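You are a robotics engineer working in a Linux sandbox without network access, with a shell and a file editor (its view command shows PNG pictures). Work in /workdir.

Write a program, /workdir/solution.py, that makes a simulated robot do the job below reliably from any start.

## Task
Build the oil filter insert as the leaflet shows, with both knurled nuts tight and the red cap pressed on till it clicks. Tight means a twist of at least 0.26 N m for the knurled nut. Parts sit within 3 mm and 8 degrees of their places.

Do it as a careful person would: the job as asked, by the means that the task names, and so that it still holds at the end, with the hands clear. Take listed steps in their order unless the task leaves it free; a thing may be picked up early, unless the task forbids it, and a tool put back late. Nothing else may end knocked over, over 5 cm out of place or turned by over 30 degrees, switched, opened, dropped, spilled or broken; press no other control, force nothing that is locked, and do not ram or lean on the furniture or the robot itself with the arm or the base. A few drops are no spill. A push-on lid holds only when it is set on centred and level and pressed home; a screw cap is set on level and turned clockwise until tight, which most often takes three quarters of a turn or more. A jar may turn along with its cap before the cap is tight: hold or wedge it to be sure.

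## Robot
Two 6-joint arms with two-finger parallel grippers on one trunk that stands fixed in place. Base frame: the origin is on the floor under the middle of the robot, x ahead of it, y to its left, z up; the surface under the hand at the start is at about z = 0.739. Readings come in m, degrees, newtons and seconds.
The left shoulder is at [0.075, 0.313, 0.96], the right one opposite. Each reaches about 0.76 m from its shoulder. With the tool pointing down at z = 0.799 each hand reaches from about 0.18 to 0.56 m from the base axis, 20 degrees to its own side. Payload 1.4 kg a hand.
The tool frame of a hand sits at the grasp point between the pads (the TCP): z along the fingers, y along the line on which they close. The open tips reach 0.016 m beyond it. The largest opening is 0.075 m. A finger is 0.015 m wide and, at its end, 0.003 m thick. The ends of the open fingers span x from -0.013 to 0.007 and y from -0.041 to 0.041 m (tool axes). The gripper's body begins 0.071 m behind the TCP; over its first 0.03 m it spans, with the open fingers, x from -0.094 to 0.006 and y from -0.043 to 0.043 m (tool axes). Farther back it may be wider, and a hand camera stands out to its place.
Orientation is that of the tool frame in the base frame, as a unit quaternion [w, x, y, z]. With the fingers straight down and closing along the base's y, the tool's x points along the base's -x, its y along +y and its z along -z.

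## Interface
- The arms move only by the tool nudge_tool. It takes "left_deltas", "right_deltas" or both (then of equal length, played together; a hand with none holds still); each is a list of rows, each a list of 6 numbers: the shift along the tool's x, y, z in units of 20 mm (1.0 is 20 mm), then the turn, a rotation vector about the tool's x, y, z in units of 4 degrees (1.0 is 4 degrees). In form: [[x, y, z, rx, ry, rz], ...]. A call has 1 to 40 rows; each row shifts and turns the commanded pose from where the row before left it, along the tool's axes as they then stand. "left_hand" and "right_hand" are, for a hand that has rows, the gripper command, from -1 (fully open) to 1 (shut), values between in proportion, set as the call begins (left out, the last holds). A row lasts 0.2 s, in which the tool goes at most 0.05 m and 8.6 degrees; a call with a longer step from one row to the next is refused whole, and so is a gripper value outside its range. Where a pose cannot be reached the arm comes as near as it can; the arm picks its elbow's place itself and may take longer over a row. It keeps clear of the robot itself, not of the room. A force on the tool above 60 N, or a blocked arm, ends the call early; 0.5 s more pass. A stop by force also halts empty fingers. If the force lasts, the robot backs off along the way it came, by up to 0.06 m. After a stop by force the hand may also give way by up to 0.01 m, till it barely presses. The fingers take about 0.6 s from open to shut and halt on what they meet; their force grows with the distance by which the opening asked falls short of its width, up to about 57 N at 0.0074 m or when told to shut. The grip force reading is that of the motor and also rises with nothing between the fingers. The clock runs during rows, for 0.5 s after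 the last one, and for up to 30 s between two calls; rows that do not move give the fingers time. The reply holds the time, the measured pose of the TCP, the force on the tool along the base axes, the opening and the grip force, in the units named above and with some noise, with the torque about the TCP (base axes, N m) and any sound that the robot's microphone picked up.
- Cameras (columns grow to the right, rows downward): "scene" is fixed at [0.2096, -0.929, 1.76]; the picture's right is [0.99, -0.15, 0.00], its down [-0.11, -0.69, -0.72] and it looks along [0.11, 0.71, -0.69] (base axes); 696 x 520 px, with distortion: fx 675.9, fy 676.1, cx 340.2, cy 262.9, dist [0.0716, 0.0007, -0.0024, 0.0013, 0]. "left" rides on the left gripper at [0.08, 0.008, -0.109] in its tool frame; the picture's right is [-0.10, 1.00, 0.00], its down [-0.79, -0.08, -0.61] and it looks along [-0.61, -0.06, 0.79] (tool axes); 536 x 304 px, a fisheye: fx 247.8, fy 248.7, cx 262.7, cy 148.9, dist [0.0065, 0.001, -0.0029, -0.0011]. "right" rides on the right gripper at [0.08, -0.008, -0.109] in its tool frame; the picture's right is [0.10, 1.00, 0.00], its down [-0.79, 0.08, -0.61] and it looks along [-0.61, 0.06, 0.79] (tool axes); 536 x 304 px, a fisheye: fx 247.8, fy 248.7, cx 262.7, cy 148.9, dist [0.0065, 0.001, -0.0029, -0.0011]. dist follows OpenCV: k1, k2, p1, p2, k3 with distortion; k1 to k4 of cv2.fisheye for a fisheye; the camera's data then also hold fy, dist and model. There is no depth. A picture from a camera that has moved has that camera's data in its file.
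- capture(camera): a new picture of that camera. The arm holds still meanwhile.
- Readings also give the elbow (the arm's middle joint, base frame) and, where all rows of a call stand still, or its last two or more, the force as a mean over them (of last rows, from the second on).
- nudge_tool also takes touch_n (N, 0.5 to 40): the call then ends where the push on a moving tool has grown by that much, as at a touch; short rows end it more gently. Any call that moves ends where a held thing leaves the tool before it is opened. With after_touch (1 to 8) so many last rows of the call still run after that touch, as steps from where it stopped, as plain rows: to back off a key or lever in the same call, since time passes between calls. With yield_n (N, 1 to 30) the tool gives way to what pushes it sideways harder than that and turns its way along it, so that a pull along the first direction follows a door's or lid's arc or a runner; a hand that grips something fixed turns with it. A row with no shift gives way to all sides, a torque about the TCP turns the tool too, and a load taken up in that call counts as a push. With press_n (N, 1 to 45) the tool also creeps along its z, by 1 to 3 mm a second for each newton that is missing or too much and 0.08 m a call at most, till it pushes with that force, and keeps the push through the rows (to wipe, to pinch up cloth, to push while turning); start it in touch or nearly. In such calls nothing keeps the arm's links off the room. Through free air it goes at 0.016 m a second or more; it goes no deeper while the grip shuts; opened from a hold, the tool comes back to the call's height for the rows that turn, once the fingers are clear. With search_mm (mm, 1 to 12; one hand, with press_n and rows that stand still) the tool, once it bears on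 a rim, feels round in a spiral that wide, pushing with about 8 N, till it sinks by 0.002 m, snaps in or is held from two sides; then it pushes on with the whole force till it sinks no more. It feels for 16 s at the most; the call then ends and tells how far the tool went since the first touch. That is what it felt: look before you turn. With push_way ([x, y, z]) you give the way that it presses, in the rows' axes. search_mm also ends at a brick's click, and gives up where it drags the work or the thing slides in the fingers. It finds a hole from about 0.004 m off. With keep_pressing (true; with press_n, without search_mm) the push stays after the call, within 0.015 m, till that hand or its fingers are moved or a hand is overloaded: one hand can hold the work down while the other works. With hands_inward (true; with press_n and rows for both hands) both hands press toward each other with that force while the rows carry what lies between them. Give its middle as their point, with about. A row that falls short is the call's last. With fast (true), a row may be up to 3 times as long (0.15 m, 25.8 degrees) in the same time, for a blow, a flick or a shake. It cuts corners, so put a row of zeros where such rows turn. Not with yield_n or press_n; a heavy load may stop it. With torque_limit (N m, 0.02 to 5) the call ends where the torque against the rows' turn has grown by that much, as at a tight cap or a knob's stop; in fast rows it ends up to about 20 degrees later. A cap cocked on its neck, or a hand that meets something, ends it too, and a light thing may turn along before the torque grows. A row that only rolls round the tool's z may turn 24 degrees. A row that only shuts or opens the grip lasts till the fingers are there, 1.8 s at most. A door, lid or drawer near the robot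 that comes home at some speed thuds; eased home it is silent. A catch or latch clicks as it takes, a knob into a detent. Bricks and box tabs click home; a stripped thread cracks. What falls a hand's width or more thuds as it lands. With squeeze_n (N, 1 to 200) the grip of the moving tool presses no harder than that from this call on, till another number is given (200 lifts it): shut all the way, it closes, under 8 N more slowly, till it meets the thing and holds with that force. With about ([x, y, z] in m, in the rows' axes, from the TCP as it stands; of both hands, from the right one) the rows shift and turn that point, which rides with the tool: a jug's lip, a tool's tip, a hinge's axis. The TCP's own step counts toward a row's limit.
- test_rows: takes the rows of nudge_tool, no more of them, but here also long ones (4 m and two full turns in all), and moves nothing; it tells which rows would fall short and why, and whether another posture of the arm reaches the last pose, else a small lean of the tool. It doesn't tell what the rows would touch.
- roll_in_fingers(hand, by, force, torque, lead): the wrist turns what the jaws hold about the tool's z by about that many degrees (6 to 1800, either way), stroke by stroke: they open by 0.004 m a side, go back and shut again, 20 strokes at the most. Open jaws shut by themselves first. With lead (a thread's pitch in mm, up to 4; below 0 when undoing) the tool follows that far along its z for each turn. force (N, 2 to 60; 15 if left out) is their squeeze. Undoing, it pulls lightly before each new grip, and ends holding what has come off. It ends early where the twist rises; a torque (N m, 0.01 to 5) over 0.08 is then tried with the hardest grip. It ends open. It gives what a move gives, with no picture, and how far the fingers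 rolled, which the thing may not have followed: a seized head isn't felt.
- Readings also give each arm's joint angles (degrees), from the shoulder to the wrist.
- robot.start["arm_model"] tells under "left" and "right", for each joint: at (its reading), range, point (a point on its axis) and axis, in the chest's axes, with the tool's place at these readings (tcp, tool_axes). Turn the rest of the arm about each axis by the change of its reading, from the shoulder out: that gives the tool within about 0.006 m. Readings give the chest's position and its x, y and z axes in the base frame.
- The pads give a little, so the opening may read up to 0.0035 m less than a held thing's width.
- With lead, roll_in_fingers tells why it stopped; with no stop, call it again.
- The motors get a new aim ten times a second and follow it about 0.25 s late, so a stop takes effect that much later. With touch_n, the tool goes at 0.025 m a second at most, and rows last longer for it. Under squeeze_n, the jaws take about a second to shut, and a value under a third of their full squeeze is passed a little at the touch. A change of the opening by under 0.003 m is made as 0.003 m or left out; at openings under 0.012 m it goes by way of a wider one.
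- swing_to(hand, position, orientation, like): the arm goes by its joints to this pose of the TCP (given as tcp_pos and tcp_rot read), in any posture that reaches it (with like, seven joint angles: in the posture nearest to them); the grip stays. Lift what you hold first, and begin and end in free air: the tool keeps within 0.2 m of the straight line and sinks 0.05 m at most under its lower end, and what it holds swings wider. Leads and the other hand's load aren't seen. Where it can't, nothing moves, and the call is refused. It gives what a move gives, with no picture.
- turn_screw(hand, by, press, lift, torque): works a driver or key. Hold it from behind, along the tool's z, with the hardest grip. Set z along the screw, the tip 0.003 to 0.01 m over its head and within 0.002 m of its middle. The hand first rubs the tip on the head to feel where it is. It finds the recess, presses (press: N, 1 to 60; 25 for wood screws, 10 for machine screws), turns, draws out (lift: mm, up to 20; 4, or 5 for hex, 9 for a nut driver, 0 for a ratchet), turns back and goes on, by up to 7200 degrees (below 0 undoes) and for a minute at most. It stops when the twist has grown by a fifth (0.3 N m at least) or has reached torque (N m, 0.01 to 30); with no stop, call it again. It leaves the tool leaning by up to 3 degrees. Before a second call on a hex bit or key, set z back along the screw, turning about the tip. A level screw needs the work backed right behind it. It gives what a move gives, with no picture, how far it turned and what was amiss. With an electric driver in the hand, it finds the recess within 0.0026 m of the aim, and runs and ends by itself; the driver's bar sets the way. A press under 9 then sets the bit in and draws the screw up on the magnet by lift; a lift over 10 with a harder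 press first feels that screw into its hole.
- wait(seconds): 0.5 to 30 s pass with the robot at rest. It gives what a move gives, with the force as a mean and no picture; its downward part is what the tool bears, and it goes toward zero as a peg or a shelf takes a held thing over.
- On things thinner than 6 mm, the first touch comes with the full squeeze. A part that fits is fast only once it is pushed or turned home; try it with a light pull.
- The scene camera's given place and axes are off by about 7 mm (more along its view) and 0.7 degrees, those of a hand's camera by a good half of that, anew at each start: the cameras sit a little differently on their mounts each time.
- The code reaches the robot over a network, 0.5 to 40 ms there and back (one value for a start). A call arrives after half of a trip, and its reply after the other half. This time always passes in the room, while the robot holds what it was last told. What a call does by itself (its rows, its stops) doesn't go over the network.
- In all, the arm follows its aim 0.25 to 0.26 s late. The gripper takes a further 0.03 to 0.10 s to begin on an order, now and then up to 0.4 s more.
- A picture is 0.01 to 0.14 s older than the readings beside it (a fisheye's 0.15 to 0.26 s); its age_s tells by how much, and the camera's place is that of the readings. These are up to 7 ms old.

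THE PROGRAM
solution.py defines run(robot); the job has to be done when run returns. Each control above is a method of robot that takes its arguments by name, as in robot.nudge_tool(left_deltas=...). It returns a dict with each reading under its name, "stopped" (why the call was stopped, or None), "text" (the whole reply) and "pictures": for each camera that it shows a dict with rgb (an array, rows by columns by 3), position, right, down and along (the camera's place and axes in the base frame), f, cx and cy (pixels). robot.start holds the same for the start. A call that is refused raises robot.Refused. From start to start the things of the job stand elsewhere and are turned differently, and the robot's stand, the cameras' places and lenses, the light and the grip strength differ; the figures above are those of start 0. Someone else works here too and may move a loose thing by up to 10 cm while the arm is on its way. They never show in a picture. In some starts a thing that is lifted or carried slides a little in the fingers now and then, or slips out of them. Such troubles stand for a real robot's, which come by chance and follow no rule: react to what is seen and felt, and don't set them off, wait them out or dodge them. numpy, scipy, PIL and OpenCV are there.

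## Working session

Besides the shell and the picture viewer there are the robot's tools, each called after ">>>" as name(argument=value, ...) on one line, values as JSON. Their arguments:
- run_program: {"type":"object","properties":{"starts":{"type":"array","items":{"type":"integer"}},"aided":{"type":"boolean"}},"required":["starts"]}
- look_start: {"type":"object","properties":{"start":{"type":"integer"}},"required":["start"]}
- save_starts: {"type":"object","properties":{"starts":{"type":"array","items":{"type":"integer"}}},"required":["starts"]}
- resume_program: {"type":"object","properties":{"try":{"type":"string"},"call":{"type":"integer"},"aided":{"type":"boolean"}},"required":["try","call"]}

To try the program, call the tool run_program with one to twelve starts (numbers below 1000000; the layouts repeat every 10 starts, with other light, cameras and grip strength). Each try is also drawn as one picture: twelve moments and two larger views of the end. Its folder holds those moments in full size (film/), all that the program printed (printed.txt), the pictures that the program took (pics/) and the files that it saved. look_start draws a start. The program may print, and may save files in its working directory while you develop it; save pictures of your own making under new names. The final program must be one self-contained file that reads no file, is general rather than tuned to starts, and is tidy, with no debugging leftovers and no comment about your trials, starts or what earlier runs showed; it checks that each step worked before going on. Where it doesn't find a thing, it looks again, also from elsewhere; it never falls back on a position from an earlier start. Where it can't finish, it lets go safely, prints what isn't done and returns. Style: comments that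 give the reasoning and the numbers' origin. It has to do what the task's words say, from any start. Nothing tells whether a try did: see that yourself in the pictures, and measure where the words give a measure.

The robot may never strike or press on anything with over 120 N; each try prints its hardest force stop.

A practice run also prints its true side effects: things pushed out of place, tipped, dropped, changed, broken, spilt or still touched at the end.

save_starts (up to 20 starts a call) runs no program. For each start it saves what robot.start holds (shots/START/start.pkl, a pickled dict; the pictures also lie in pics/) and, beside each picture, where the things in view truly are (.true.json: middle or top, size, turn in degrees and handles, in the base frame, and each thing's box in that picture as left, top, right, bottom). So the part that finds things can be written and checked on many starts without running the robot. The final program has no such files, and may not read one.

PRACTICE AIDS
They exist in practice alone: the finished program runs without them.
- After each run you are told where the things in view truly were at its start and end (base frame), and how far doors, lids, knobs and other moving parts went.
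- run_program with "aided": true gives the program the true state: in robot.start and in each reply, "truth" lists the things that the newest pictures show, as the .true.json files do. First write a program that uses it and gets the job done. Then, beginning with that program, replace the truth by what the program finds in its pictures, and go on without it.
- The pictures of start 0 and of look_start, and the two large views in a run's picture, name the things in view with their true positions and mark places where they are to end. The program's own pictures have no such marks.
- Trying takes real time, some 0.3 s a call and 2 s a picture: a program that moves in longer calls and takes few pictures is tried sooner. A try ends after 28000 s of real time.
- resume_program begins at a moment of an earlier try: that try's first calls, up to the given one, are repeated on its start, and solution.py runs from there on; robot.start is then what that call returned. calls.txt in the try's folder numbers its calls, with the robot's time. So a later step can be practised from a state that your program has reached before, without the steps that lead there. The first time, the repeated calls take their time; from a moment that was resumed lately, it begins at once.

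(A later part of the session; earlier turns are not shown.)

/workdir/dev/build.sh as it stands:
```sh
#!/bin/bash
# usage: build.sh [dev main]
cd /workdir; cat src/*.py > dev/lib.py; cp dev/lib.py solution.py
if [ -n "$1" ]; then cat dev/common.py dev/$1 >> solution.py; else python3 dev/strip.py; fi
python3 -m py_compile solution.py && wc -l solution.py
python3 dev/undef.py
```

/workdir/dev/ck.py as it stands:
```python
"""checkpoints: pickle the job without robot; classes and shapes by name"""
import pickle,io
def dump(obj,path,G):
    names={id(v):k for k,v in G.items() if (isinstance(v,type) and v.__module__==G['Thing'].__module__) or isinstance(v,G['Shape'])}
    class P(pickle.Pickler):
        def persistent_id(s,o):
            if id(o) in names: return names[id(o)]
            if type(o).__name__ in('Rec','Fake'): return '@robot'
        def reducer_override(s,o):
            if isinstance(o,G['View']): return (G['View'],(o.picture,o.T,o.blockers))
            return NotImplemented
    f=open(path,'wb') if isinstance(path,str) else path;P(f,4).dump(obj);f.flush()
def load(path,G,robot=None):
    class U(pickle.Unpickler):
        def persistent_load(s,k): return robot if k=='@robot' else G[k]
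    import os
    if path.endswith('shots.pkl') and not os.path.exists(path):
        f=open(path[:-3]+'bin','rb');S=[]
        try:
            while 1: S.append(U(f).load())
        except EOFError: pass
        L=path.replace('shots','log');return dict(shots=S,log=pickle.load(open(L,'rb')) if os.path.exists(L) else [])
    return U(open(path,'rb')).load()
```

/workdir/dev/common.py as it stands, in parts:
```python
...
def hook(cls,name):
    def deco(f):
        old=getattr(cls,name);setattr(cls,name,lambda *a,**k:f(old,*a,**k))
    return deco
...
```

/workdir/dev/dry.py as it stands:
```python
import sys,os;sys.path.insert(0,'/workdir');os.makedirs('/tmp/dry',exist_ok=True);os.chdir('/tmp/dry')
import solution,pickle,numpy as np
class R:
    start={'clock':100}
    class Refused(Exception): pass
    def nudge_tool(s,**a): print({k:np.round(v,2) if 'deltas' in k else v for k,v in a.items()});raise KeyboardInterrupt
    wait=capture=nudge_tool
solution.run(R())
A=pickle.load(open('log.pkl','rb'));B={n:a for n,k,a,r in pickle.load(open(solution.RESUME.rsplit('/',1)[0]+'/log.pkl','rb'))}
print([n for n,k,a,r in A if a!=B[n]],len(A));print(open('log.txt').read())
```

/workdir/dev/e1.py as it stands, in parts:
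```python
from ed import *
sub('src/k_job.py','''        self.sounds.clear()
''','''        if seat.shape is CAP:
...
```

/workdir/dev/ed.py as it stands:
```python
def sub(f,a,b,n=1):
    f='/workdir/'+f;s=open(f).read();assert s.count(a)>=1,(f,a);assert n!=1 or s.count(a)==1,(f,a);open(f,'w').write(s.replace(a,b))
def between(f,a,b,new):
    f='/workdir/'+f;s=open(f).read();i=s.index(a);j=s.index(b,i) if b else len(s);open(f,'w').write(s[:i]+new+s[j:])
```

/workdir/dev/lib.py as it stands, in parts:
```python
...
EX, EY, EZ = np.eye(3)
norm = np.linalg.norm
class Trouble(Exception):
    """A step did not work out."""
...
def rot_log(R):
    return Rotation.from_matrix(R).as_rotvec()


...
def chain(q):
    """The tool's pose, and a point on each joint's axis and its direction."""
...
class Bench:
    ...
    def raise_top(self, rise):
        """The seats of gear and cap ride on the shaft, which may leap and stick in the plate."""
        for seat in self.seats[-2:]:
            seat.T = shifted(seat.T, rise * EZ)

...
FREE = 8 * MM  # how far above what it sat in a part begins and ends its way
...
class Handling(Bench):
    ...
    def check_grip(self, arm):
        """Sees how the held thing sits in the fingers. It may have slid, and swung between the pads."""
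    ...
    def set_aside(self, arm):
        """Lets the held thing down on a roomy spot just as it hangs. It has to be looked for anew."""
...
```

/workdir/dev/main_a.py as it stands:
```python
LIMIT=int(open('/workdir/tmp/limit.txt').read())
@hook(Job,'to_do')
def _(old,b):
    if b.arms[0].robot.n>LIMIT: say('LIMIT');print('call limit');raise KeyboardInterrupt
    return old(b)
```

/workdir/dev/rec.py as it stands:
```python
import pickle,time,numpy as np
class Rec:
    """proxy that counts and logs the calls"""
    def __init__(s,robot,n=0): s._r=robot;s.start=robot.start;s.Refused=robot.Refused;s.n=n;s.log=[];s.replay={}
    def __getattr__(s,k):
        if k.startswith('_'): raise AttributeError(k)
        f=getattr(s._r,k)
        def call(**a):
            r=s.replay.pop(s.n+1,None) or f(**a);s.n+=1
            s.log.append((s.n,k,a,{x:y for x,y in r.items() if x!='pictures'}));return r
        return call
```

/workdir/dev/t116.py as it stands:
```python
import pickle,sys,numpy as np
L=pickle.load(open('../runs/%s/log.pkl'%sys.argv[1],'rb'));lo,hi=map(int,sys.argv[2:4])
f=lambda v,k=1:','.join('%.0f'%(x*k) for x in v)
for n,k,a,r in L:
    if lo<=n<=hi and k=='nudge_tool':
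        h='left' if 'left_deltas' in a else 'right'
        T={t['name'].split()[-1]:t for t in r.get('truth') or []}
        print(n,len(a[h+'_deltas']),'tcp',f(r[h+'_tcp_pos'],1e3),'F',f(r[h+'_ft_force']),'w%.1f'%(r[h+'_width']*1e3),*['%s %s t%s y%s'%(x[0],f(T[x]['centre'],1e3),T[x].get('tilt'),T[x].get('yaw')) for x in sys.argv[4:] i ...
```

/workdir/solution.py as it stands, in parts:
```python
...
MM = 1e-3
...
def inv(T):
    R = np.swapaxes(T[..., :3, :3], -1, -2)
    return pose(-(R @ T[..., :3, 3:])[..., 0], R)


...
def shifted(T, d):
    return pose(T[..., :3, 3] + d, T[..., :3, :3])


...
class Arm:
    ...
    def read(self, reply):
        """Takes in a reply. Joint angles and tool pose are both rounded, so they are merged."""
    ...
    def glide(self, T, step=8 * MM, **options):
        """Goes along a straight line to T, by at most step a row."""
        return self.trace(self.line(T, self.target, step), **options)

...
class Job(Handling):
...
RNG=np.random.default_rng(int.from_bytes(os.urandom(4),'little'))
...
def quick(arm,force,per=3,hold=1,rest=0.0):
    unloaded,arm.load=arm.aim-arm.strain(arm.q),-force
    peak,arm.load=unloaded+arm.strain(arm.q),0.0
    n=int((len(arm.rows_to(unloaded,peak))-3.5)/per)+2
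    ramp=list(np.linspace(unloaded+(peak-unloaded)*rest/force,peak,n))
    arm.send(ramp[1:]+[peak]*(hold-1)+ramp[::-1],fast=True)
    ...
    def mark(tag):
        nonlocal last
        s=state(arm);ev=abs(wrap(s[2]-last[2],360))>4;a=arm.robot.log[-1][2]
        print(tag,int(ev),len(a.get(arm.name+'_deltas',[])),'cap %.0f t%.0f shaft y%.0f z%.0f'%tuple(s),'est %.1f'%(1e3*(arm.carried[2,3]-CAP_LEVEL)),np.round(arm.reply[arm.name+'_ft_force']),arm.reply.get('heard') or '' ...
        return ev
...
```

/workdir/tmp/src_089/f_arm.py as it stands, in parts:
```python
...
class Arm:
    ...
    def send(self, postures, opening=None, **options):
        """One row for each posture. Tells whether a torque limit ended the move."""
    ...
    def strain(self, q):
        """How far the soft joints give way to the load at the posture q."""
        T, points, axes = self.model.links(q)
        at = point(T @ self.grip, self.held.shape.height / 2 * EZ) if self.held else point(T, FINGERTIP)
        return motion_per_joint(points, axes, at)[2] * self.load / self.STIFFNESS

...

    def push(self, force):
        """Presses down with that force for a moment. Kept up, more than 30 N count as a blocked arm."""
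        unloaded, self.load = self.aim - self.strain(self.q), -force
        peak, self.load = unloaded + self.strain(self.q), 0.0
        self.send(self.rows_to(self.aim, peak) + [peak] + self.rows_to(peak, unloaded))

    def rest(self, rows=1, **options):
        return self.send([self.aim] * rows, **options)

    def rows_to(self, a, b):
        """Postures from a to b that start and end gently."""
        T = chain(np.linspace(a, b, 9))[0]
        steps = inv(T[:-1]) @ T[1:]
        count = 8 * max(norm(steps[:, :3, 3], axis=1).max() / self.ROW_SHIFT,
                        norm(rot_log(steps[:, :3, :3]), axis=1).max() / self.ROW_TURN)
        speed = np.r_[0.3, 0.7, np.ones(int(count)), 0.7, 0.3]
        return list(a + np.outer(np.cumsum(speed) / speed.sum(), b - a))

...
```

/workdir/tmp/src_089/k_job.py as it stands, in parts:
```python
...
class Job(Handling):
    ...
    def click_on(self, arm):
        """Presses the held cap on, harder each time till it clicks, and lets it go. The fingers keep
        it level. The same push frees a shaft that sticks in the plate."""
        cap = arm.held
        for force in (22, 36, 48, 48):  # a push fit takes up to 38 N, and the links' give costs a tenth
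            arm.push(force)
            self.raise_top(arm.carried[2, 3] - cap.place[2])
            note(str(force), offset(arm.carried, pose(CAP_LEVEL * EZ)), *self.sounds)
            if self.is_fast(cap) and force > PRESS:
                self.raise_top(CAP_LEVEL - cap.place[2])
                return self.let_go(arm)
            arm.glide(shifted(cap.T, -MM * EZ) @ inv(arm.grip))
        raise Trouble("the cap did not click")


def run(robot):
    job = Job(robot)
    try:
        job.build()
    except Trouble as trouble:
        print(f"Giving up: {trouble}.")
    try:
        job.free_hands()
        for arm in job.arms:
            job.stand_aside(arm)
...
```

```bash
cd /workdir && cat > tmp/exp.py <<'E'
def trials(b,arm,cap,mark):
    n=open('/workdir/tmp/trials.txt').read().count('--')
    for k in range(12):
        arm.glide(shifted(cap.T,np.r_[RNG.normal(0,.6,2),-1]*MM)@inv(arm.grip))
        if mark(' glide'): return
        force=44 if k<6 else 50 if k<10 else 56
        quick(arm,force,3.5,1+n%2)
        if mark('quick%d/%d'%(force,1+n%2)): return
E
cp tmp/trials.txt tmp/trials_095.txt; : > tmp/trials.txt; tail -5 solution.py
```

```text
        print(tag,int(ev),len(a.get(arm.name+'_deltas',[])),'cap %.0f t%.0f shaft y%.0f z%.0f'%tuple(s),'est %.1f'%(1e3*(arm.carried[2,3]-CAP_LEVEL)),np.round(arm.reply[arm.name+'_ft_force']),arm.reply.get('heard') or '',(arm.reply['stopped'] or '')[:80],'t%.1f'%arm.reply['clock'],file=X,flush=True);last=s
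        return ev
    try: trials(b,arm,cap,mark)
    except Trouble as e: mark('TROUBLE')
    raise KeyboardInterrupt
```

>>> resume_program(try="090_start107", call=805, aided=true)

```text
start 107: the program ran to its end; ended at 1722 s after 3 calls; force stops 0; side effects: cf cap is still touched; picture: runs/096_start107/film.png
truly, at the start (base frame, m): filter candle middle [0.372, 0.3, 0.815], turned -92.0 degrees; filter candle middle [0.428, 0.298, 0.815], turned -92.0 degrees; filter candle middle [0.37, 0.244, 0.815], turned -92.0 degrees; filter candle middle [0.426, 0.242, 0.815], turned -92.0 degrees; filter candle middle [0.489, -0.063, 0.815], turned -73.0 degrees; filter candle middle [0.543, -0.047, 0.815], turned -73.0 degrees; filter candle middle [0.506, -0.117, 0.815], turned -73.0 degrees; filter candle middle [0.56, -0.1, 0.815], turned -73.0 degrees; distance tube middle [0.535, 0.511, 0.825], turned -84.0 degrees; distance tube middle [0.547, 0.396, 0.825], turned -84.0 degrees; bronze bush middle [0.33, 0.011, 0.758], turned 0.0 degrees; drive shaft middle [0.541, 0.454, 0.83], turned -84.0 degrees; top plate middle [0.496, -0.264, 0.754], turned 108.0 degrees; gear wheel middle [0.347, -0.24, 0.75], turned 151.0 degrees; retaining cap middle [0.577, 0.26, 0.751], turned 59.0 degrees; knurled nut middle [0.427, -0.043, 0.751], turned 101.0 degrees
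truly, at the end (base frame, m): filter candle middle [0.483, 0.137, 0.831], turned -68.0 degrees; filter candle middle [0.578, 0.117, 0.831], turned -113.0 degrees; filter candle middle [0.553, 0.145, 0.831], turned -104.0 degrees; filter candle middle [0.493, 0.041, 0.831], turned -64.0 degrees; filter candle middle [0.469, 0.069, 0.831], turned -103.0 degrees; filter candle middle [0.564, 0.049, 0.831], turned -65.0 degrees; filter candle middle [0.465, 0.106, 0.831], turned -49.0 degrees; distance tube middle [0.53, 0.033, 0.833], turned -121.0 degrees; distance tube middle [0.517, 0.154, 0.833], turned -89.0 degrees; drive shaft middle [0.523, 0.093, 0.85], turned -72.0 degrees; top plate middle [0.523, 0.093, 0.895], turned 96.0 degrees; gear wheel middle [0.523, 0.092, 0.913], turned -165.0 degrees; retaining cap middle [0.523, 0.092, 0.928], turned 49.0 degrees; knurled nut middle [0.53, 0.034, 0.898], turned 98.0 degrees; knurled nut middle [0.517, 0.153, 0.898], turned 135.0 degrees; candle holder middle [0.524, -0.082, 0.755], turned -73.0 degrees
```

>>> resume_program(try="090_start107", call=805, aided=true)

```text
start 107: the program ran to its end; ended at 1760 s after 24 calls; force stops 0; side effects: cf gear is still touched; cf cap is still touched; picture: runs/097_start107/film.png
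truly, at the start (base frame, m): filter candle middle [0.372, 0.3, 0.815], turned -92.0 degrees; filter candle middle [0.428, 0.298, 0.815], turned -92.0 degrees; filter candle middle [0.37, 0.244, 0.815], turned -92.0 degrees; filter candle middle [0.426, 0.242, 0.815], turned -92.0 degrees; filter candle middle [0.489, -0.063, 0.815], turned -73.0 degrees; filter candle middle [0.543, -0.047, 0.815], turned -73.0 degrees; filter candle middle [0.506, -0.117, 0.815], turned -73.0 degrees; filter candle middle [0.56, -0.1, 0.815], turned -73.0 degrees; distance tube middle [0.535, 0.511, 0.825], turned -84.0 degrees; distance tube middle [0.547, 0.396, 0.825], turned -84.0 degrees; bronze bush middle [0.33, 0.011, 0.758], turned 0.0 degrees; drive shaft middle [0.541, 0.454, 0.83], turned -84.0 degrees; top plate middle [0.496, -0.264, 0.754], turned 108.0 degrees; gear wheel middle [0.347, -0.24, 0.75], turned 151.0 degrees; retaining cap middle [0.577, 0.26, 0.751], turned 59.0 degrees; knurled nut middle [0.427, -0.043, 0.751], turned 101.0 degrees
truly, at the end (base frame, m): filter candle middle [0.483, 0.137, 0.831], turned -68.0 degrees; filter candle middle [0.578, 0.117, 0.831], turned -113.0 degrees; filter candle middle [0.553, 0.145, 0.831], turned -104.0 degrees; filter candle middle [0.493, 0.041, 0.831], turned -64.0 degrees; filter candle middle [0.469, 0.069, 0.831], turned -103.0 degrees; filter candle middle [0.564, 0.049, 0.831], turned -65.0 degrees; filter candle middle [0.465, 0.106, 0.831], turned -49.0 degrees; distance tube middle [0.53, 0.033, 0.833], turned -121.0 degrees; distance tube middle [0.517, 0.154, 0.833], turned -89.0 degrees; drive shaft middle [0.523, 0.093, 0.85], turned -83.0 degrees; top plate middle [0.523, 0.093, 0.895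], turned 96.0 degrees; gear wheel middle [0.523, 0.093, 0.913], turned -180.0 degrees; retaining cap middle [0.523, 0.094, 0.928], turned 38.0 degrees; knurled nut middle [0.53, 0.034, 0.898], turned 98.0 degrees; knurled nut middle [0.517, 0.153, 0.898], turned 135.0 degrees; candle holder middle [0.524, -0.082, 0.755], turned -73.0 degrees
```

>>> resume_program(try="090_start107", call=805, aided=true)

```text
start 107: the program ran to its end; ended at 1726 s after 6 calls; force stops 1, the hardest at 60 N; side effects: cf cap is still touched; picture: runs/098_start107/film.png
truly, at the start (base frame, m): filter candle middle [0.372, 0.3, 0.815], turned -92.0 degrees; filter candle middle [0.428, 0.298, 0.815], turned -92.0 degrees; filter candle middle [0.37, 0.244, 0.815], turned -92.0 degrees; filter candle middle [0.426, 0.242, 0.815], turned -92.0 degrees; filter candle middle [0.489, -0.063, 0.815], turned -73.0 degrees; filter candle middle [0.543, -0.047, 0.815], turned -73.0 degrees; filter candle middle [0.506, -0.117, 0.815], turned -73.0 degrees; filter candle middle [0.56, -0.1, 0.815], turned -73.0 degrees; distance tube middle [0.535, 0.511, 0.825], turned -84.0 degrees; distance tube middle [0.547, 0.396, 0.825], turned -84.0 degrees; bronze bush middle [0.33, 0.011, 0.758], turned 0.0 degrees; drive shaft middle [0.541, 0.454, 0.83], turned -84.0 degrees; top plate middle [0.496, -0.264, 0.754], turned 108.0 degrees; gear wheel middle [0.347, -0.24, 0.75], turned 151.0 degrees; retaining cap middle [0.577, 0.26, 0.751], turned 59.0 degrees; knurled nut middle [0.427, -0.043, 0.751], turned 101.0 degrees
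truly, at the end (base frame, m): filter candle middle [0.483, 0.137, 0.831], turned -68.0 degrees; filter candle middle [0.578, 0.117, 0.831], turned -113.0 degrees; filter candle middle [0.553, 0.145, 0.831], turned -104.0 degrees; filter candle middle [0.493, 0.041, 0.831], turned -64.0 degrees; filter candle middle [0.469, 0.069, 0.831], turned -103.0 degrees; filter candle middle [0.564, 0.049, 0.831], turned -65.0 degrees; filter candle middle [0.465, 0.106, 0.831], turned -49.0 degrees; distance tube middle [0.53, 0.033, 0.833], turned -121.0 degrees; distance tube middle [0.517, 0.154, 0.833], turned -89.0 degrees; drive shaft middle [0.523, 0.093, 0.85], turned -73.0 degrees; top plate middle [0.523, 0.093, 0.895], turned 96.0 degrees; gear wheel middle [0.522, 0.093, 0.913], turned -156.0 degrees; retaining cap middle [0.522, 0.094, 0.928], turned 49.0 degrees; knurled nut middle [0.53, 0.034, 0.898], turned 98.0 degrees; knurled nut middle [0.517, 0.153, 0.898], turned 135.0 degrees; candle holder middle [0.524, -0.082, 0.755], turned -73.0 degrees
```

>>> resume_program(try="090_start107", call=805, aided=true)

```text
start 107: the program ran to its end; ended at 1722 s after 3 calls; force stops 1, the hardest at 60 N; side effects: cf cap is still touched; picture: runs/099_start107/film.png
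truly, at the start (base frame, m): filter candle middle [0.372, 0.3, 0.815], turned -92.0 degrees; filter candle middle [0.428, 0.298, 0.815], turned -92.0 degrees; filter candle middle [0.37, 0.244, 0.815], turned -92.0 degrees; filter candle middle [0.426, 0.242, 0.815], turned -92.0 degrees; filter candle middle [0.489, -0.063, 0.815], turned -73.0 degrees; filter candle middle [0.543, -0.047, 0.815], turned -73.0 degrees; filter candle middle [0.506, -0.117, 0.815], turned -73.0 degrees; filter candle middle [0.56, -0.1, 0.815], turned -73.0 degrees; distance tube middle [0.535, 0.511, 0.825], turned -84.0 degrees; distance tube middle [0.547, 0.396, 0.825], turned -84.0 degrees; bronze bush middle [0.33, 0.011, 0.758], turned 0.0 degrees; drive shaft middle [0.541, 0.454, 0.83], turned -84.0 degrees; top plate middle [0.496, -0.264, 0.754], turned 108.0 degrees; gear wheel middle [0.347, -0.24, 0.75], turned 151.0 degrees; retaining cap middle [0.577, 0.26, 0.751], turned 59.0 degrees; knurled nut middle [0.427, -0.043, 0.751], turned 101.0 degrees
truly, at the end (base frame, m): filter candle middle [0.483, 0.137, 0.831], turned -68.0 degrees; filter candle middle [0.578, 0.117, 0.831], turned -113.0 degrees; filter candle middle [0.553, 0.145, 0.831], turned -104.0 degrees; filter candle middle [0.493, 0.041, 0.831], turned -64.0 degrees; filter candle middle [0.469, 0.069, 0.831], turned -103.0 degrees; filter candle middle [0.564, 0.049, 0.831], turned -65.0 degrees; filter candle middle [0.465, 0.106, 0.831], turned -49.0 degrees; distance tube middle [0.53, 0.033, 0.833], turned -121.0 degrees; distance tube middle [0.517, 0.154, 0.833], turned -89.0 degrees; drive shaft middle [0.523, 0.093, 0.855], turned -31.0 degrees; top plate middle [0.523, 0.093, 0.895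], turned 96.0 degrees; gear wheel middle [0.523, 0.094, 0.918], turned -121.0 degrees; retaining cap middle [0.522, 0.094, 0.933], turned 89.0 degrees; knurled nut middle [0.53, 0.034, 0.898], turned 98.0 degrees; knurled nut middle [0.517, 0.153, 0.898], turned 135.0 degrees; filter leaflet middle [0.76, 0.08, 0.882], turned -78.0 degrees
```

```bash
grep -v "glide 0" /workdir/tmp/trials.txt | cut -c1-150
```

```text
-- ['090_start107/ck786', '805']
quick44/1 0 7 cap 78 t2 shaft y-82 z850 est -0.5 [-2.  1. -2.] snap  t1721.1
 glide 1 4 cap 78 t0 shaft y-72 z850 est -2.1 [3. 0. 2.]   t1722.4
-- ['090_start107/ck786', '805']
quick44/2 0 8 cap 78 t2 shaft y-82 z850 est -0.7 [-8.  3. -4.] snap  t1721.4
quick44/2 0 8 cap 78 t2 shaft y-82 z850 est -0.4 [-11.   5.  -5.]   t1724.8
quick44/2 0 8 cap 78 t1 shaft y-83 z850 est -2.0 [11. -5.  1.]   t1728.2
quick44/2 0 8 cap 78 t1 shaft y-83 z850 est -1.9 [10. -4.  3.]   t1731.9
quick44/2 0 8 cap 78 t0 shaft y-83 z850 est -3.1 [-9.  5. -3.]   t1735.5
quick44/2 0 8 cap 78 t0 shaft y-83 z850 est -2.9 [-9.  4. -3.]   t1739.0
quick50/2 0 8 cap 78 t1 shaft y-83 z850 est -2.5 [ 3. -1.  0.]   t1742.4
quick50/2 0 8 cap 78 t0 shaft y-83 z850 est -2.8 [-8.  5. -3.]   t1745.9
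quick50/2 0 8 cap 78 t1 shaft y-83 z850 est -2.4 [ 4. -2. -1.]   t1749.4
quick50/2 0 8 cap 78 t1 shaft y-83 z850 est -2.5 [ 6. -3. -0.]   t1752.8
quick56/2 0 8 cap 78 t0 shaft y-82 z850 est -2.9 [-6.  1. -5.]   t1756.4
quick56/2 0 8 cap 78 t1 shaft y-83 z850 est -2.2 [10. -5.  2.]   t1759.8
-- ['090_start107/ck786', '805']
quick44/1 0 7 cap 78 t2 shaft y-82 z850 est 0.1 [ 4. -2. -0.] snap  t1721.0
quick44/1 0 7 cap 78 t2 shaft y-83 z850 est -0.3 [ 8. -5.  4.]   t1724.4
TROUBLE 1 7 cap 78 t1 shaft y-73 z850 est -2.4 [-1.  1. -1.]  stopped in row 1 (left hand): the force on the tool passed its limit at 60 N (th t1726.4
-- ['090_start107/ck786', '805']
quick44/2 0 8 cap 78 t1 shaft y-82 z850 est -0.9 [-10.   5.  -4.] snap  t1721.4
TROUBLE 1 4 cap 79 t0 shaft y-31 z855 est 3.4 [ 0. -1. -2.]  stopped in row 2 (left hand): the force on the tool passed its limit at 60 N (th t1722.1
```

```bash
cd /workdir/dev && python - <<'E'
from ed import *
between('src/f_arm.py','    def push(self, force):','    def rest(self','''    def push(self, force):
        """Presses down with that force for a moment. Kept up, more than 30 N count as a blocked arm.
        The rows are long, but only strain the soft joints: the hand itself hardly moves."""
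        unloaded, self.load = self.aim - self.strain(self.q), -force
        peak, self.load = unloaded + self.strain(self.q), 0.0
        ramp = list(np.linspace(unloaded, peak, int(self.row_count(unloaded, peak) / 3.5) + 2))
        self.send(ramp[1:] + ramp[::-1], fast=True)

''')
between('src/f_arm.py','    def rows_to(self, a, b):','        return list(a + np.outer','''    def row_count(self, a, b):
        """How many rows at full speed the way from the posture a to b takes."""
        T = chain(np.linspace(a, b, 9))[0]
        steps = inv(T[:-1]) @ T[1:]
        return 8 * max(norm(steps[:, :3, 3], axis=1).max() / self.ROW_SHIFT,
                       norm(rot_log(steps[:, :3, :3]), axis=1).max() / self.ROW_TURN)

    def rows_to(self, a, b):
        """Postures from a to b that start and end gently."""
        speed = np.r_[0.3, 0.7, np.ones(int(self.row_count(a, b))), 0.7, 0.3]
''')
between('src/k_job.py','        for force in (22, 36, 48, 48):','            self.raise_top(arm.carried','''        for force in (43, 50, 54, 54):  # a push fit takes up to 38 N, and the links' give costs a tenth
            arm.push(force)
            if not self.clicked:
                self.check_cap(arm)
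''')
sub('src/k_job.py','''        raise Trouble("the cap did not click")
''','''        raise Trouble("the cap did not click")

    def check_cap(self, arm):
        """A cap that has been knocked askew in the fingers is taken off: let go here, it would roll away."""
        try:
            self.check_grip(arm)
        except Trouble:
            if arm.held:
                arm.glide(shifted(arm.target, (arm.held.depth + FREE) * EZ))
                self.set_aside(arm)
            raise
''')
E
diff ../tmp/src_089/f_arm.py ../src/f_arm.py; cat t74.py; python t74.py 090 104 105 111 | cut -c1-260 | head -70
```

```text
128c128,129
<         """Presses down with that force for a moment. Kept up, more than 30 N count as a blocked arm."""
---
>         """Presses down with that force for a moment. Kept up, more than 30 N count as a blocked arm.
>         The rows are long, but only strain the soft joints: the hand itself hardly moves."""
131c132,133
<         self.send(self.rows_to(self.aim, peak) + [peak] + self.rows_to(peak, unloaded))
---
>         ramp = list(np.linspace(unloaded, peak, int(self.row_count(unloaded, peak) / 3.5) + 2))
>         self.send(ramp[1:] + ramp[::-1], fast=True)
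136,137c138,139
<     def rows_to(self, a, b):
<         """Postures from a to b that start and end gently."""
---
>     def row_count(self, a, b):
>         """How many rows at full speed the way from the posture a to b takes."""
140,142c142,147
<         count = 8 * max(norm(steps[:, :3, 3], axis=1).max() / self.ROW_SHIFT,
<                         norm(rot_log(steps[:, :3, :3]), axis=1).max() / self.ROW_TURN)
<         speed = np.r_[0.3, 0.7, np.ones(int(count)), 0.7, 0.3]
---
>         return 8 * max(norm(steps[:, :3, 3], axis=1).max() / self.ROW_SHIFT,
>                        norm(rot_log(steps[:, :3, :3]), axis=1).max() / self.ROW_TURN)
> 
>     def rows_to(self, a, b):
>         """Postures from a to b that start and end gently."""
>         speed = np.r_[0.3, 0.7, np.ones(int(self.row_count(a, b))), 0.7, 0.3]
import pickle,sys,re,numpy as np
for s in sys.argv[2:]:
    d='../runs/%s_start%s/'%(sys.argv[1],s);log={n:(k,a,r) for n,k,a,r in pickle.load(open(d+'log.pkl','rb'))}
    for l in open(d+'log.txt'):
        t=l.split()
        if len(t)>2 and t[1]=='stroke': h=t[2];print(s,*t[1:6])
        if t and t[0]=='turns':
            n=int(t[2]);m=len(l.split('TROUBLE')[0].split())-3
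            def yaw(r):
                c=[(np.linalg.norm(np.subtract(x['centre'],r[h+'_tcp_pos'])),x['yaw']) for x in r['truth'] if 'knurled' in x['name']]
                return '%.0f'%min(c)[1] if c and min(c)[0]<.06 else '?'
            R=[log[k][2] for k in range(n-1,n+m+1)]
            print('  ',t[1],'F%.0f'%R[1][h+'_finger_force'],'w %.1f %.1f %.1f'%tuple(R[i][h+'_width']*1e3 for i in(0,1,-1)),'T',*['%.0f'%(100*r[h+'_ft_torque'][2]) for r in R],'yaw',yaw(R[0]),yaw(R[1]),yaw(R[-1]))
104 stroke left 15 40 -92
   5.99 F54 w 24.8 24.8 25.0 T 0 -1 18 33 37 40 45 49 yaw ? ? ?
104 stroke right 10 100 -32
   5.98 F54 w 24.7 24.7 24.6 T -3 -6 19 29 28 35 40 44 44 52 yaw 164 118 106
105 stroke left 50 38 -82
   5.94 F54 w 24.4 24.4 24.6 T 5 1 14 22 19 23 27 32 26 29 yaw -159 97 88
   5.97 F55 w 24.6 24.6 24.4 T 4 -2 22 23 22 15 20 7 5 22 yaw 88 88 88
   6.00 F55 w 24.6 24.6 24.4 T 7 -7 23 19 18 19 -2 4 22 27 yaw 88 88 88
   6.03 F55 w 24.6 24.6 24.4 T 11 -1 25 21 12 20 6 15 27 36 yaw 88 87 87
   6.05 F55 w 24.6 24.6 24.6 T 7 13 17 15 11 11 18 27 25 35 yaw 87 87 86
   6.08 F55 w 24.6 24.6 24.8 T 8 1 23 19 11 9 22 29 35 25 yaw 86 86 85
   6.11 F54 w 24.6 24.6 24.8 T 12 -6 27 28 7 9 30 41 30 26 yaw 85 85 85
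   6.14 F55 w 24.4 24.6 24.8 T 15 8 30 21 9 10 35 35 29 22 yaw 85 85 84
105 stroke right 45 97 -30
   6.03 F55 w 24.4 24.4 24.6 T -10 -6 21 15 17 17 22 24 34 38 yaw ? ? ?
   6.06 F55 w 24.8 24.6 24.2 T 3 -2 14 -3 -4 0 yaw ? ? ?
   6.08 F56 w 24.8 24.8 24.4 T 4 -5 11 16 5 8 yaw ? ? ?
   6.11 F55 w 24.8 24.6 24.4 T 2 -9 14 7 -3 13 yaw ? ? ?
   6.14 F55 w 24.8 24.6 24.4 T -1 -4 4 4 1 5 yaw ? ? ?
   6.17 F54 w 24.8 24.8 24.4 T 3 -5 8 1 18 2 yaw ? ? ?
   6.20 F55 w 24.8 24.8 24.4 T -2 -17 8 1 -2 0 yaw ? ? ?
   6.22 F55 w 24.8 24.4 24.8 T 3 -5 20 22 33 37 38 30 25 21 yaw ? ? ?
   6.25 F55 w 24.8 24.8 24.4 T 2 -9 20 3 -2 1 yaw ? ? ?
   6.28 F55 w 24.8 24.8 24.4 T 6 -5 15 12 0 8 yaw ? ? ?
   6.31 F55 w 24.8 24.8 24.4 T 5 -7 6 16 9 4 yaw ? ? ?
   6.34 F55 w 24.8 24.8 24.2 T 9 -9 11 1 1 8 yaw ? ? ?
   6.36 F55 w 24.8 24.8 24.4 T 4 -10 9 9 9 5 yaw ? ? ?
   6.39 F55 w 24.8 24.8 24.4 T -6 -7 6 4 -3 5 yaw ? ? ?
   6.42 F55 w 24.8 24.8 24.4 T 6 -7 13 5 2 8 yaw ? ? ?
   6.45 F55 w 24.8 24.8 24.4 T 16 1 14 9 -2 15 yaw ? ? ?
   6.47 F55 w 24.8 24.8 24.4 T 6 -2 10 6 11 7 yaw ? ? ?
   6.50 F54 w 24.8 24.8 24.6 T 5 -2 23 14 -9 16 25 32 39 39 yaw ? ? ?
   6.53 F55 w 24.8 24.8 24.4 T 8 -1 8 5 6 13 yaw ? ? ?
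   6.56 F55 w 24.8 24.8 24.2 T 7 -10 15 8 -2 17 yaw ? ? ?
   6.59 F54 w 24.8 24.8 24.2 T 5 -14 12 10 1 20 yaw ? ? ?
   6.63 F55 w 24.8 24.2 24.4 T 16 3 28 38 31 29 21 15 12 12 yaw ? ? ?
   6.66 F55 w 24.8 24.8 24.8 T 0 -13 5 13 16 25 42 40 29 25 yaw ? ? ?
   6.70 F55 w 24.8 24.2 24.2 T 13 -4 31 38 32 23 15 2 22 35 yaw ? ? ?
   6.73 F55 w 24.8 24.8 24.6 T 6 -7 10 7 6 31 31 28 22 12 yaw ? ? ?
   6.75 F55 w 24.8 24.8 24.4 T 2 -4 19 5 15 34 35 22 21 7 yaw ? ? ?
111 stroke left 60 38 -82
   6.02 F59 w 24.5 24.5 24.7 T -8 6 17 18 21 17 26 30 29 28 yaw ? ? ?
   6.05 F59 w 24.7 24.3 24.8 T -13 -18 19 23 31 50 32 28 25 23 yaw ? ? ?
   6.07 F59 w 24.8 24.3 24.8 T -5 -5 15 28 34 34 31 32 21 19 yaw ? ? ?
   6.10 F60 w 24.8 24.7 24.8 T -6 -4 8 -1 26 28 26 26 28 22 yaw ? ? ?
   6.13 F58 w 25.0 24.5 24.5 T 5 -11 20 34 27 33 16 12 20 23 yaw ? ? ?
   6.16 F59 w 24.8 24.8 24.7 T 1 -7 17 14 30 37 30 26 21 21 yaw ? ? ?
   6.18 F59 w 24.8 24.8 24.3 T -6 -6 9 15 28 44 29 29 14 11 yaw ? ? ?
   6.21 F58 w 25.0 24.8 24.3 T -7 -16 14 27 26 33 26 26 18 31 yaw ? ? ?
111 stroke right 55 90 -30
   6.01 F59 w 24.3 24.3 24.5 T -3 -1 19 21 19 21 25 26 30 41 yaw -167 -178 170
   6.03 F60 w 24.7 24.7 24.1 T 11 -2 19 21 21 17 9 5 -1 6 yaw 170 170 169
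   6.06 F58 w 24.7 24.7 24.1 T 9 -10 22 24 18 24 5 0 18 29 yaw 169 169 169
   6.09 F58 w 24.7 24.7 24.5 T 7 11 30 20 24 11 0 15 25 35 yaw 169 169 169
   6.12 F59 w 24.7 24.7 24.7 T 1 -2 16 25 8 17 13 26 44 34 yaw 169 168 168
   6.14 F59 w 24.7 24.7 24.7 T 4 1 16 15 14 3 27 38 26 30 yaw 168 168 167
   6.17 F59 w 24.5 24.5 24.8 T 1 6 25 26 14 7 18 38 30 29 yaw 167 167 166
   6.20 F59 w 24.5 24.5 24.8 T 7 1 30 22 9 8 31 37 35 26 yaw 166 166 166
```

```bash
cd /workdir/dev && cat > main_n.py <<'E'
PUSHES=[]
@hook(Arm,'push')
def _(old,a,force):
    PUSHES.append(force);old(a,15 if len(PUSHES)==1 else force)
E
cat main_a.py >> main_n.py; ./build.sh main_n.py; python dry.py | tail -4
```

```text
2293 solution.py
ATTR? fit any 1752
       [ 0. ,  0. ,  0. ,  0. ,  0. ,  0. ],
       [-2.4, -0.1, -2.7,  0.1, -3.4,  0. ]])}
[] 19
786 cap l 25/8  seen -0.9,0.4,-0.3 94 at -0.7,0.5,-1.8 grip -1.2,-0.4,0.1 76  grip -0.3,-0.0,0.1 90  hover -0.8,-0.6,10.5 end 0.6,-0.1,0.1
```

>>> resume_program(try="090_start107", call=805, aided=true)

```text
start 107: the program ran to its end; ended at 1734 s after 10 calls; force stops 0; side effects: none; picture: runs/100_start107/film.png
truly, at the start (base frame, m): filter candle middle [0.372, 0.3, 0.815], turned -92.0 degrees; filter candle middle [0.428, 0.298, 0.815], turned -92.0 degrees; filter candle middle [0.37, 0.244, 0.815], turned -92.0 degrees; filter candle middle [0.426, 0.242, 0.815], turned -92.0 degrees; filter candle middle [0.489, -0.063, 0.815], turned -73.0 degrees; filter candle middle [0.543, -0.047, 0.815], turned -73.0 degrees; filter candle middle [0.506, -0.117, 0.815], turned -73.0 degrees; filter candle middle [0.56, -0.1, 0.815], turned -73.0 degrees; distance tube middle [0.535, 0.511, 0.825], turned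 -84.0 degrees; distance tube middle [0.547, 0.396, 0.825], turned -84.0 degrees; bronze bush middle [0.33, 0.011, 0.758], turned 0.0 degrees; drive shaft middle [0.541, 0.454, 0.83], turned -84.0 degrees; top plate middle [0.496, -0.264, 0.754], turned 108.0 degrees; gear wheel middle [0.347, -0.24, 0.75], turned 151.0 degrees; retaining cap middle [0.577, 0.26, 0.751], turned 59.0 degrees; knurled nut middle [0.427, -0.043, 0.751], turned 101.0 degrees
truly, at the end (base frame, m): filter candle middle [0.582, 0.08, 0.831], turned -114.0 degrees; filter candle middle [0.483, 0.137, 0.831], turned -68.0 degrees; filter candle middle [0.578, 0.117, 0.831], turned -113.0 degrees; filter candle middle [0.553, 0.145, 0.831], turned -104.0 degrees; filter candle middle [0.493, 0.041, 0.831], turned -64.0 degrees; filter candle middle [0.469, 0.069, 0.831], turned -103.0 degrees; filter candle middle [0.564, 0.049, 0.831], turned -65.0 degrees; filter candle middle [0.465, 0.106, 0.831], turned -49.0 degrees; distance tube middle [0.53, 0.033, 0.833], turned -121.0 degrees; distance tube middle [0.517, 0.154, 0.833], turned -89.0 degrees; top plate middle [0.523, 0.093, 0.895], turned 96.0 degrees; gear wheel middle [0.523, 0.092, 0.913], turned -174.0 degrees; retaining cap middle [0.523, 0.093, 0.928], turned 38.0 degrees; knurled nut middle [0.53, 0.034, 0.898], turned 98.0 degrees; knurled nut middle [0.517, 0.153, 0.898], turned 135.0 degrees; red hydraulic hose middle [0.466, -0.416, 0.749]
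The oil filter insert is built.
```

```bash
cd /workdir; R=$(ls -d runs/1*_start107 | tail -1); cat $R/log.txt $R/printed.txt; cd dev; python t116.py ${R#runs/} 805 815 cap shaft
```

```text
786 cap l 25/8  seen -0.9,0.4,-0.3 94 at -0.7,0.5,-1.8 grip -1.2,-0.4,0.1 76  grip -0.3,-0.0,0.1 90  hover -0.8,-0.6,10.5 end 0.6,-0.1,0.1 grip 0.0,-0.1,-0.0 77  43 -0.2,-0.0,1.4 50 0.7,0.3,-0.0 snap seen -0.4,0.3,-0.3 90
The oil filter insert is built.
805 5 tcp 520,94,942 F 2,-2,2 w17.1 c 524,92,930 t2 y39.0 s 523,93,850 t0 y-82.0  
806 3 tcp 519,94,941 F -10,4,-4 w17.1 c 523,93,930 t2 y39.0 s 523,93,850 t0 y-82.0  
809 4 tcp 520,95,942 F -2,0,-0 w17.1 c 523,93,930 t2 y39.0  
810 7 tcp 520,95,940 F 9,-4,3 w17.1 c 524,93,928 t2 y38.0 snap 
811 4 tcp 522,96,943 F -2,0,0 w27.0 c 523,93,928 t0 y38.0  
812 9 tcp 514,100,985 F -2,1,-1 w27.0 c 523,93,928 t0 y38.0  
815 26 tcp 310,495,1044 F 1,0,1 w27.0 c 523,93,928 t0 y38.0  
```

```bash
cd /workdir/dev && echo "090_start105/ck1121 1141" > ../tmp/resume.txt; echo 1700 > ../tmp/limit.txt; ./build.sh main_a.py; python dry.py | tail -4
```

```text
2289 solution.py
ATTR? fit any 1752
{'seconds': 0.5}
[1141] 20
1121 cap r 35/8  seen -0.2,2.5,0.2 92 at 0.1,0.5,1.4 grip -0.5,0.3,-0.4 71  grip -0.2,-0.0,0.3 93  hover -0.5,-0.1,13.9 end 0.5,0.0,-0.3
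```

>>> resume_program(try="090_start105", call=1141, aided=true)

```text
start 105: the program ran to its end; ended at 3436 s after 623 calls; force stops 0; side effects: none; picture: runs/101_start105/film.png
truly, at the start (base frame, m): filter candle middle [0.449, 0.223, 0.809], turned -86.0 degrees; filter candle middle [0.504, 0.227, 0.809], turned -86.0 degrees; filter candle middle [0.453, 0.167, 0.809], turned -86.0 degrees; filter candle middle [0.509, 0.171, 0.809], turned -86.0 degrees; filter candle middle [0.376, -0.137, 0.809], turned -101.0 degrees; filter candle middle [0.431, -0.148, 0.809], turned -101.0 degrees; filter candle middle [0.365, -0.192, 0.809], turned -101.0 degrees; filter candle middle [0.42, -0.203, 0.809], turned -101.0 degrees; distance tube middle [0.472, 0.423, 0.819], turned -123.0 degrees; distance tube middle [0.408, 0.326, 0.819], turned -123.0 degrees; bronze bush middle [0.608, 0.251, 0.752], turned -173.0 degrees; drive shaft middle [0.44, 0.375, 0.823], turned -123.0 degrees; top plate middle [0.529, -0.34, 0.748], turned 98.0 degrees; gear wheel middle [0.367, 0.057, 0.744], turned 125.0 degrees; retaining cap middle [0.385, 0.173, 0.745], turned -123.0 degrees; knurled nut middle [0.578, 0.192, 0.745], turned 106.0 degrees
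truly, at the end (base frame, m): filter candle middle [0.598, 0.032, 0.825], turned -119.0 degrees; filter candle middle [0.507, 0.067, 0.825], turned -69.0 degrees; filter candle middle [0.502, -0.03, 0.825], turned -139.0 degrees; filter candle middle [0.481, 0.002, 0.825], turned -89.0 degrees; filter candle middle [0.572, -0.034, 0.825], turned -94.0 degrees; filter candle middle [0.484, 0.039, 0.825], turned -80.0 degrees; distance tube middle [0.536, -0.043, 0.827], turned -169.0 degrees; distance tube middle [0.544, 0.076, 0.827], turned -178.0 degrees; bronze bush middle [0.54, 0.017, 0.775], turned -169.0 degrees; drive shaft middle [0.539, 0.017, 0.843], turned -96.0 degrees; top plate middle [0.539, 0.016, 0.888], turned 87.0 degrees; gear wheel middle [0.539, 0.017, 0.907], turned 179.0 degrees; retaining cap middle [0.355, -0.37, 0.745], turned 142.0 degrees; knurled nut middle [0.543, 0.077, 0.891], turned 85.0 degrees; knurled nut middle [0.536, -0.043, 0.891], turned 32.0 degrees; red hydraulic hose middle [0.398, -0.475, 0.742]
Looking again, since the right arm does not reach there.
Found a stray cap.
Looking again, since the right arm was stopped in row 5 (right hand): the arm was blocked (forearm on something outside); the commanded pose is now the measured one.
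Looking again, since the cap is held so that it cannot be set in.
Looking again, since the cap does not sit right in the fingers.
Looking again, since the cap is held so that it cannot be set in.
Looking again, since the cap is held so that it cannot be set in.
call limit
```

```bash
cd /workdir; R=$(ls -d runs/1*_start105 | tail -1); cut -c1-420 $R/log.txt | sed -E 's/ (seat|slot|found) .{3,4} [^ ]+ [0-9]+//g'; cat $R/printed.txt; cd dev; python t116.py ${R#runs/} 1141 1152 cap shaft
```

```text
1121 cap r 35/8  seen -0.2,2.5,0.2 92 at 0.1,0.5,1.4 grip -0.5,0.3,-0.4 71  grip -0.2,-0.0,0.3 93  hover -0.5,-0.1,13.9 end 0.5,0.0,-0.3 grip -0.9,-0.9,0.2 56  43 -0.1,-0.1,2.1 grip 0.1,-0.4,0.2 84  50 0.6,-1.1,-3.0 grip -4.3,0.5,0.7 56  54 3.7,2.8,-1.1 TROUBLE 1151 the right arm does not reach there
 seen 1.2,-0.0,0.1 441205 stock 16 lacking ['cap']
 sought cap -23.2,-37.2,153.3 179 79 1214 cap r -115/8 STOPOVER seen 0.5,-0.6,0.6 74 at 0.3,-0.7,-0.7 grip -0.3,0.4,0.6 79  grip 0.1,-0.3,-0.1 66  hover 5.5,-0.0,22.5 grip 0.4,0.1,-0.3 60  TROUBLE 1237 the right arm was stopped in row 5 (right hand): the arm was blocked (forearm on something outside); the commanded pose is now the measured one
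1292 stock 16 lacking []
 sought cap -192.0,-387.0,7.1 178 73 1301 cap r 145/8 STOPOVER seen -0.4,1.3,-0.2 48 at 0.9,-0.1,0.1 grip -1.0,0.8,1.2 53  grip -0.3,-0.5,0.4 45  hover 8.4,4.8,14.1 caught 7.7,5.8,14.3 end 8.5,2.5,13.7 grip 1.4,0.0,-1.8 61  TROUBLE 1325 the cap is held so that it cannot be set in
 grip 2.0,0.3,-3.9 59  grip -4.6,0.3,7.6 66  grip -0.8,-0.2,1.0 64  hover 0.9,-0.1,4.6 end 0.1,0.0,1.2 sought cap -190.7,-387.0,6.8 178 74 1400 stock 16 lacking []
 sought cap -190.7,-387.6,6.8 180 68 1409 cap r 145/8 STOPOVER seen -1.6,1.2,-0.1 54 at 0.6,-0.2,0.3 grip 0.2,0.5,-0.1 66  grip -0.6,0.1,0.6 53  hover 4.5,2.8,9.2 caught 4.5,3.0,8.9 end 4.2,0.3,9.1 grip 0.3,-0.2,-0.3 51  grip 0.0,-0.2,0.1 49  hover 4.7,3.4,9.0 caught 6.2,4.7,7.5 end 4.9,1.3,8.7 grip 0.4,0.2,-0.8 53  grip 0.2,-0.4,0.1 48  hover 3.9,2.5,8.9 caught 5.4,3.9,8.0 end 5.0,1.1,8.7 grip -0.3,0.3,0.4 58  grip 
1553 stock 16 lacking []
 sought cap -164.1,-395.4,6.8 177 68 1562 cap r 145/8 STOPOVER seen -1.5,0.0,-0.2 64 at -0.8,-0.1,0.1 grip -1.0,0.7,1.1 59  grip 3.0,-1.1,-4.1 51  TROUBLE 1576 the cap is held so that it cannot be set in
 grip -0.8,0.9,0.2 60  hover -1.1,-0.1,3.3 caught -1.3,-0.8,3.3 end -1.1,-1.3,3.2 askew 0.75 sought cap -166.6,-398.0,7.1 179 67 1649 stock 16 lacking []
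 sought cap -166.1,-397.5,6.9 179 75 1658 cap r 145/8 STOPOVER seen -0.0,0.4,-0.3 51 at 1.9,0.3,0.5 grip -1.6,0.5,1.2 59  grip 0.3,-0.2,0.1 44  hover 8.6,6.4,13.6 caught 9.4,6.9,12.6 end 10.5,3.4,11.8 grip 0.6,-0.2,-0.8 56  TROUBLE 1682 the cap is held so that it cannot be set in
 grip -3.8,0.5,4.9 63  grip 0.0,0.0,-0.0 63  hover -0.4,0.2,4.0 end 2.0,-0.3,0.6 sought cap -159.7,-397.3,7.5 179 69 1755 stock 16 lacking []
 sought cap -159.9,-397.0,7.0 179 68 LIMIT
Looking again, since the right arm does not reach there.
Found a stray cap.
Looking again, since the right arm was stopped in row 5 (right hand): the arm was blocked (forearm on something outside); the commanded pose is now the measured one.
Looking again, since the cap is held so that it cannot be set in.
Looking again, since the cap does not sit right in the fingers.
Looking again, since the cap is held so that it cannot be set in.
Looking again, since the cap is held so that it cannot be set in.
call limit
1141 9 tcp 536,13,937 F -12,-8,-4 w16.1 c 535,13,940 t36 y-129.0 s 539,17,844 t0 y-96.0  
1144 4 tcp 535,15,936 F -0,-2,0 w16.1 c 535,13,939 t36 y-129.0 s 539,17,844 t0 y-96.0  
1145 9 tcp 535,16,933 F 1,1,-0 w16.1 c 535,14,936 t35 y-130.0 s 539,17,844 t0 y-96.0  
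1148 4 tcp 537,14,933 F 2,1,-0 w16.1 c 536,14,936 t36 y-129.0 s 539,17,844 t0 y-96.0  
1149 9 tcp 536,16,933 F 4,2,2 w16.1 c 536,14,936 t35 y-130.0 s 539,17,844 t0 y-96.0  
1152 4 tcp 537,15,933 F 2,2,0 w26.0 c 515,-19,891 t180 y112.0 s 539,17,843 t0 y-96.0  
```

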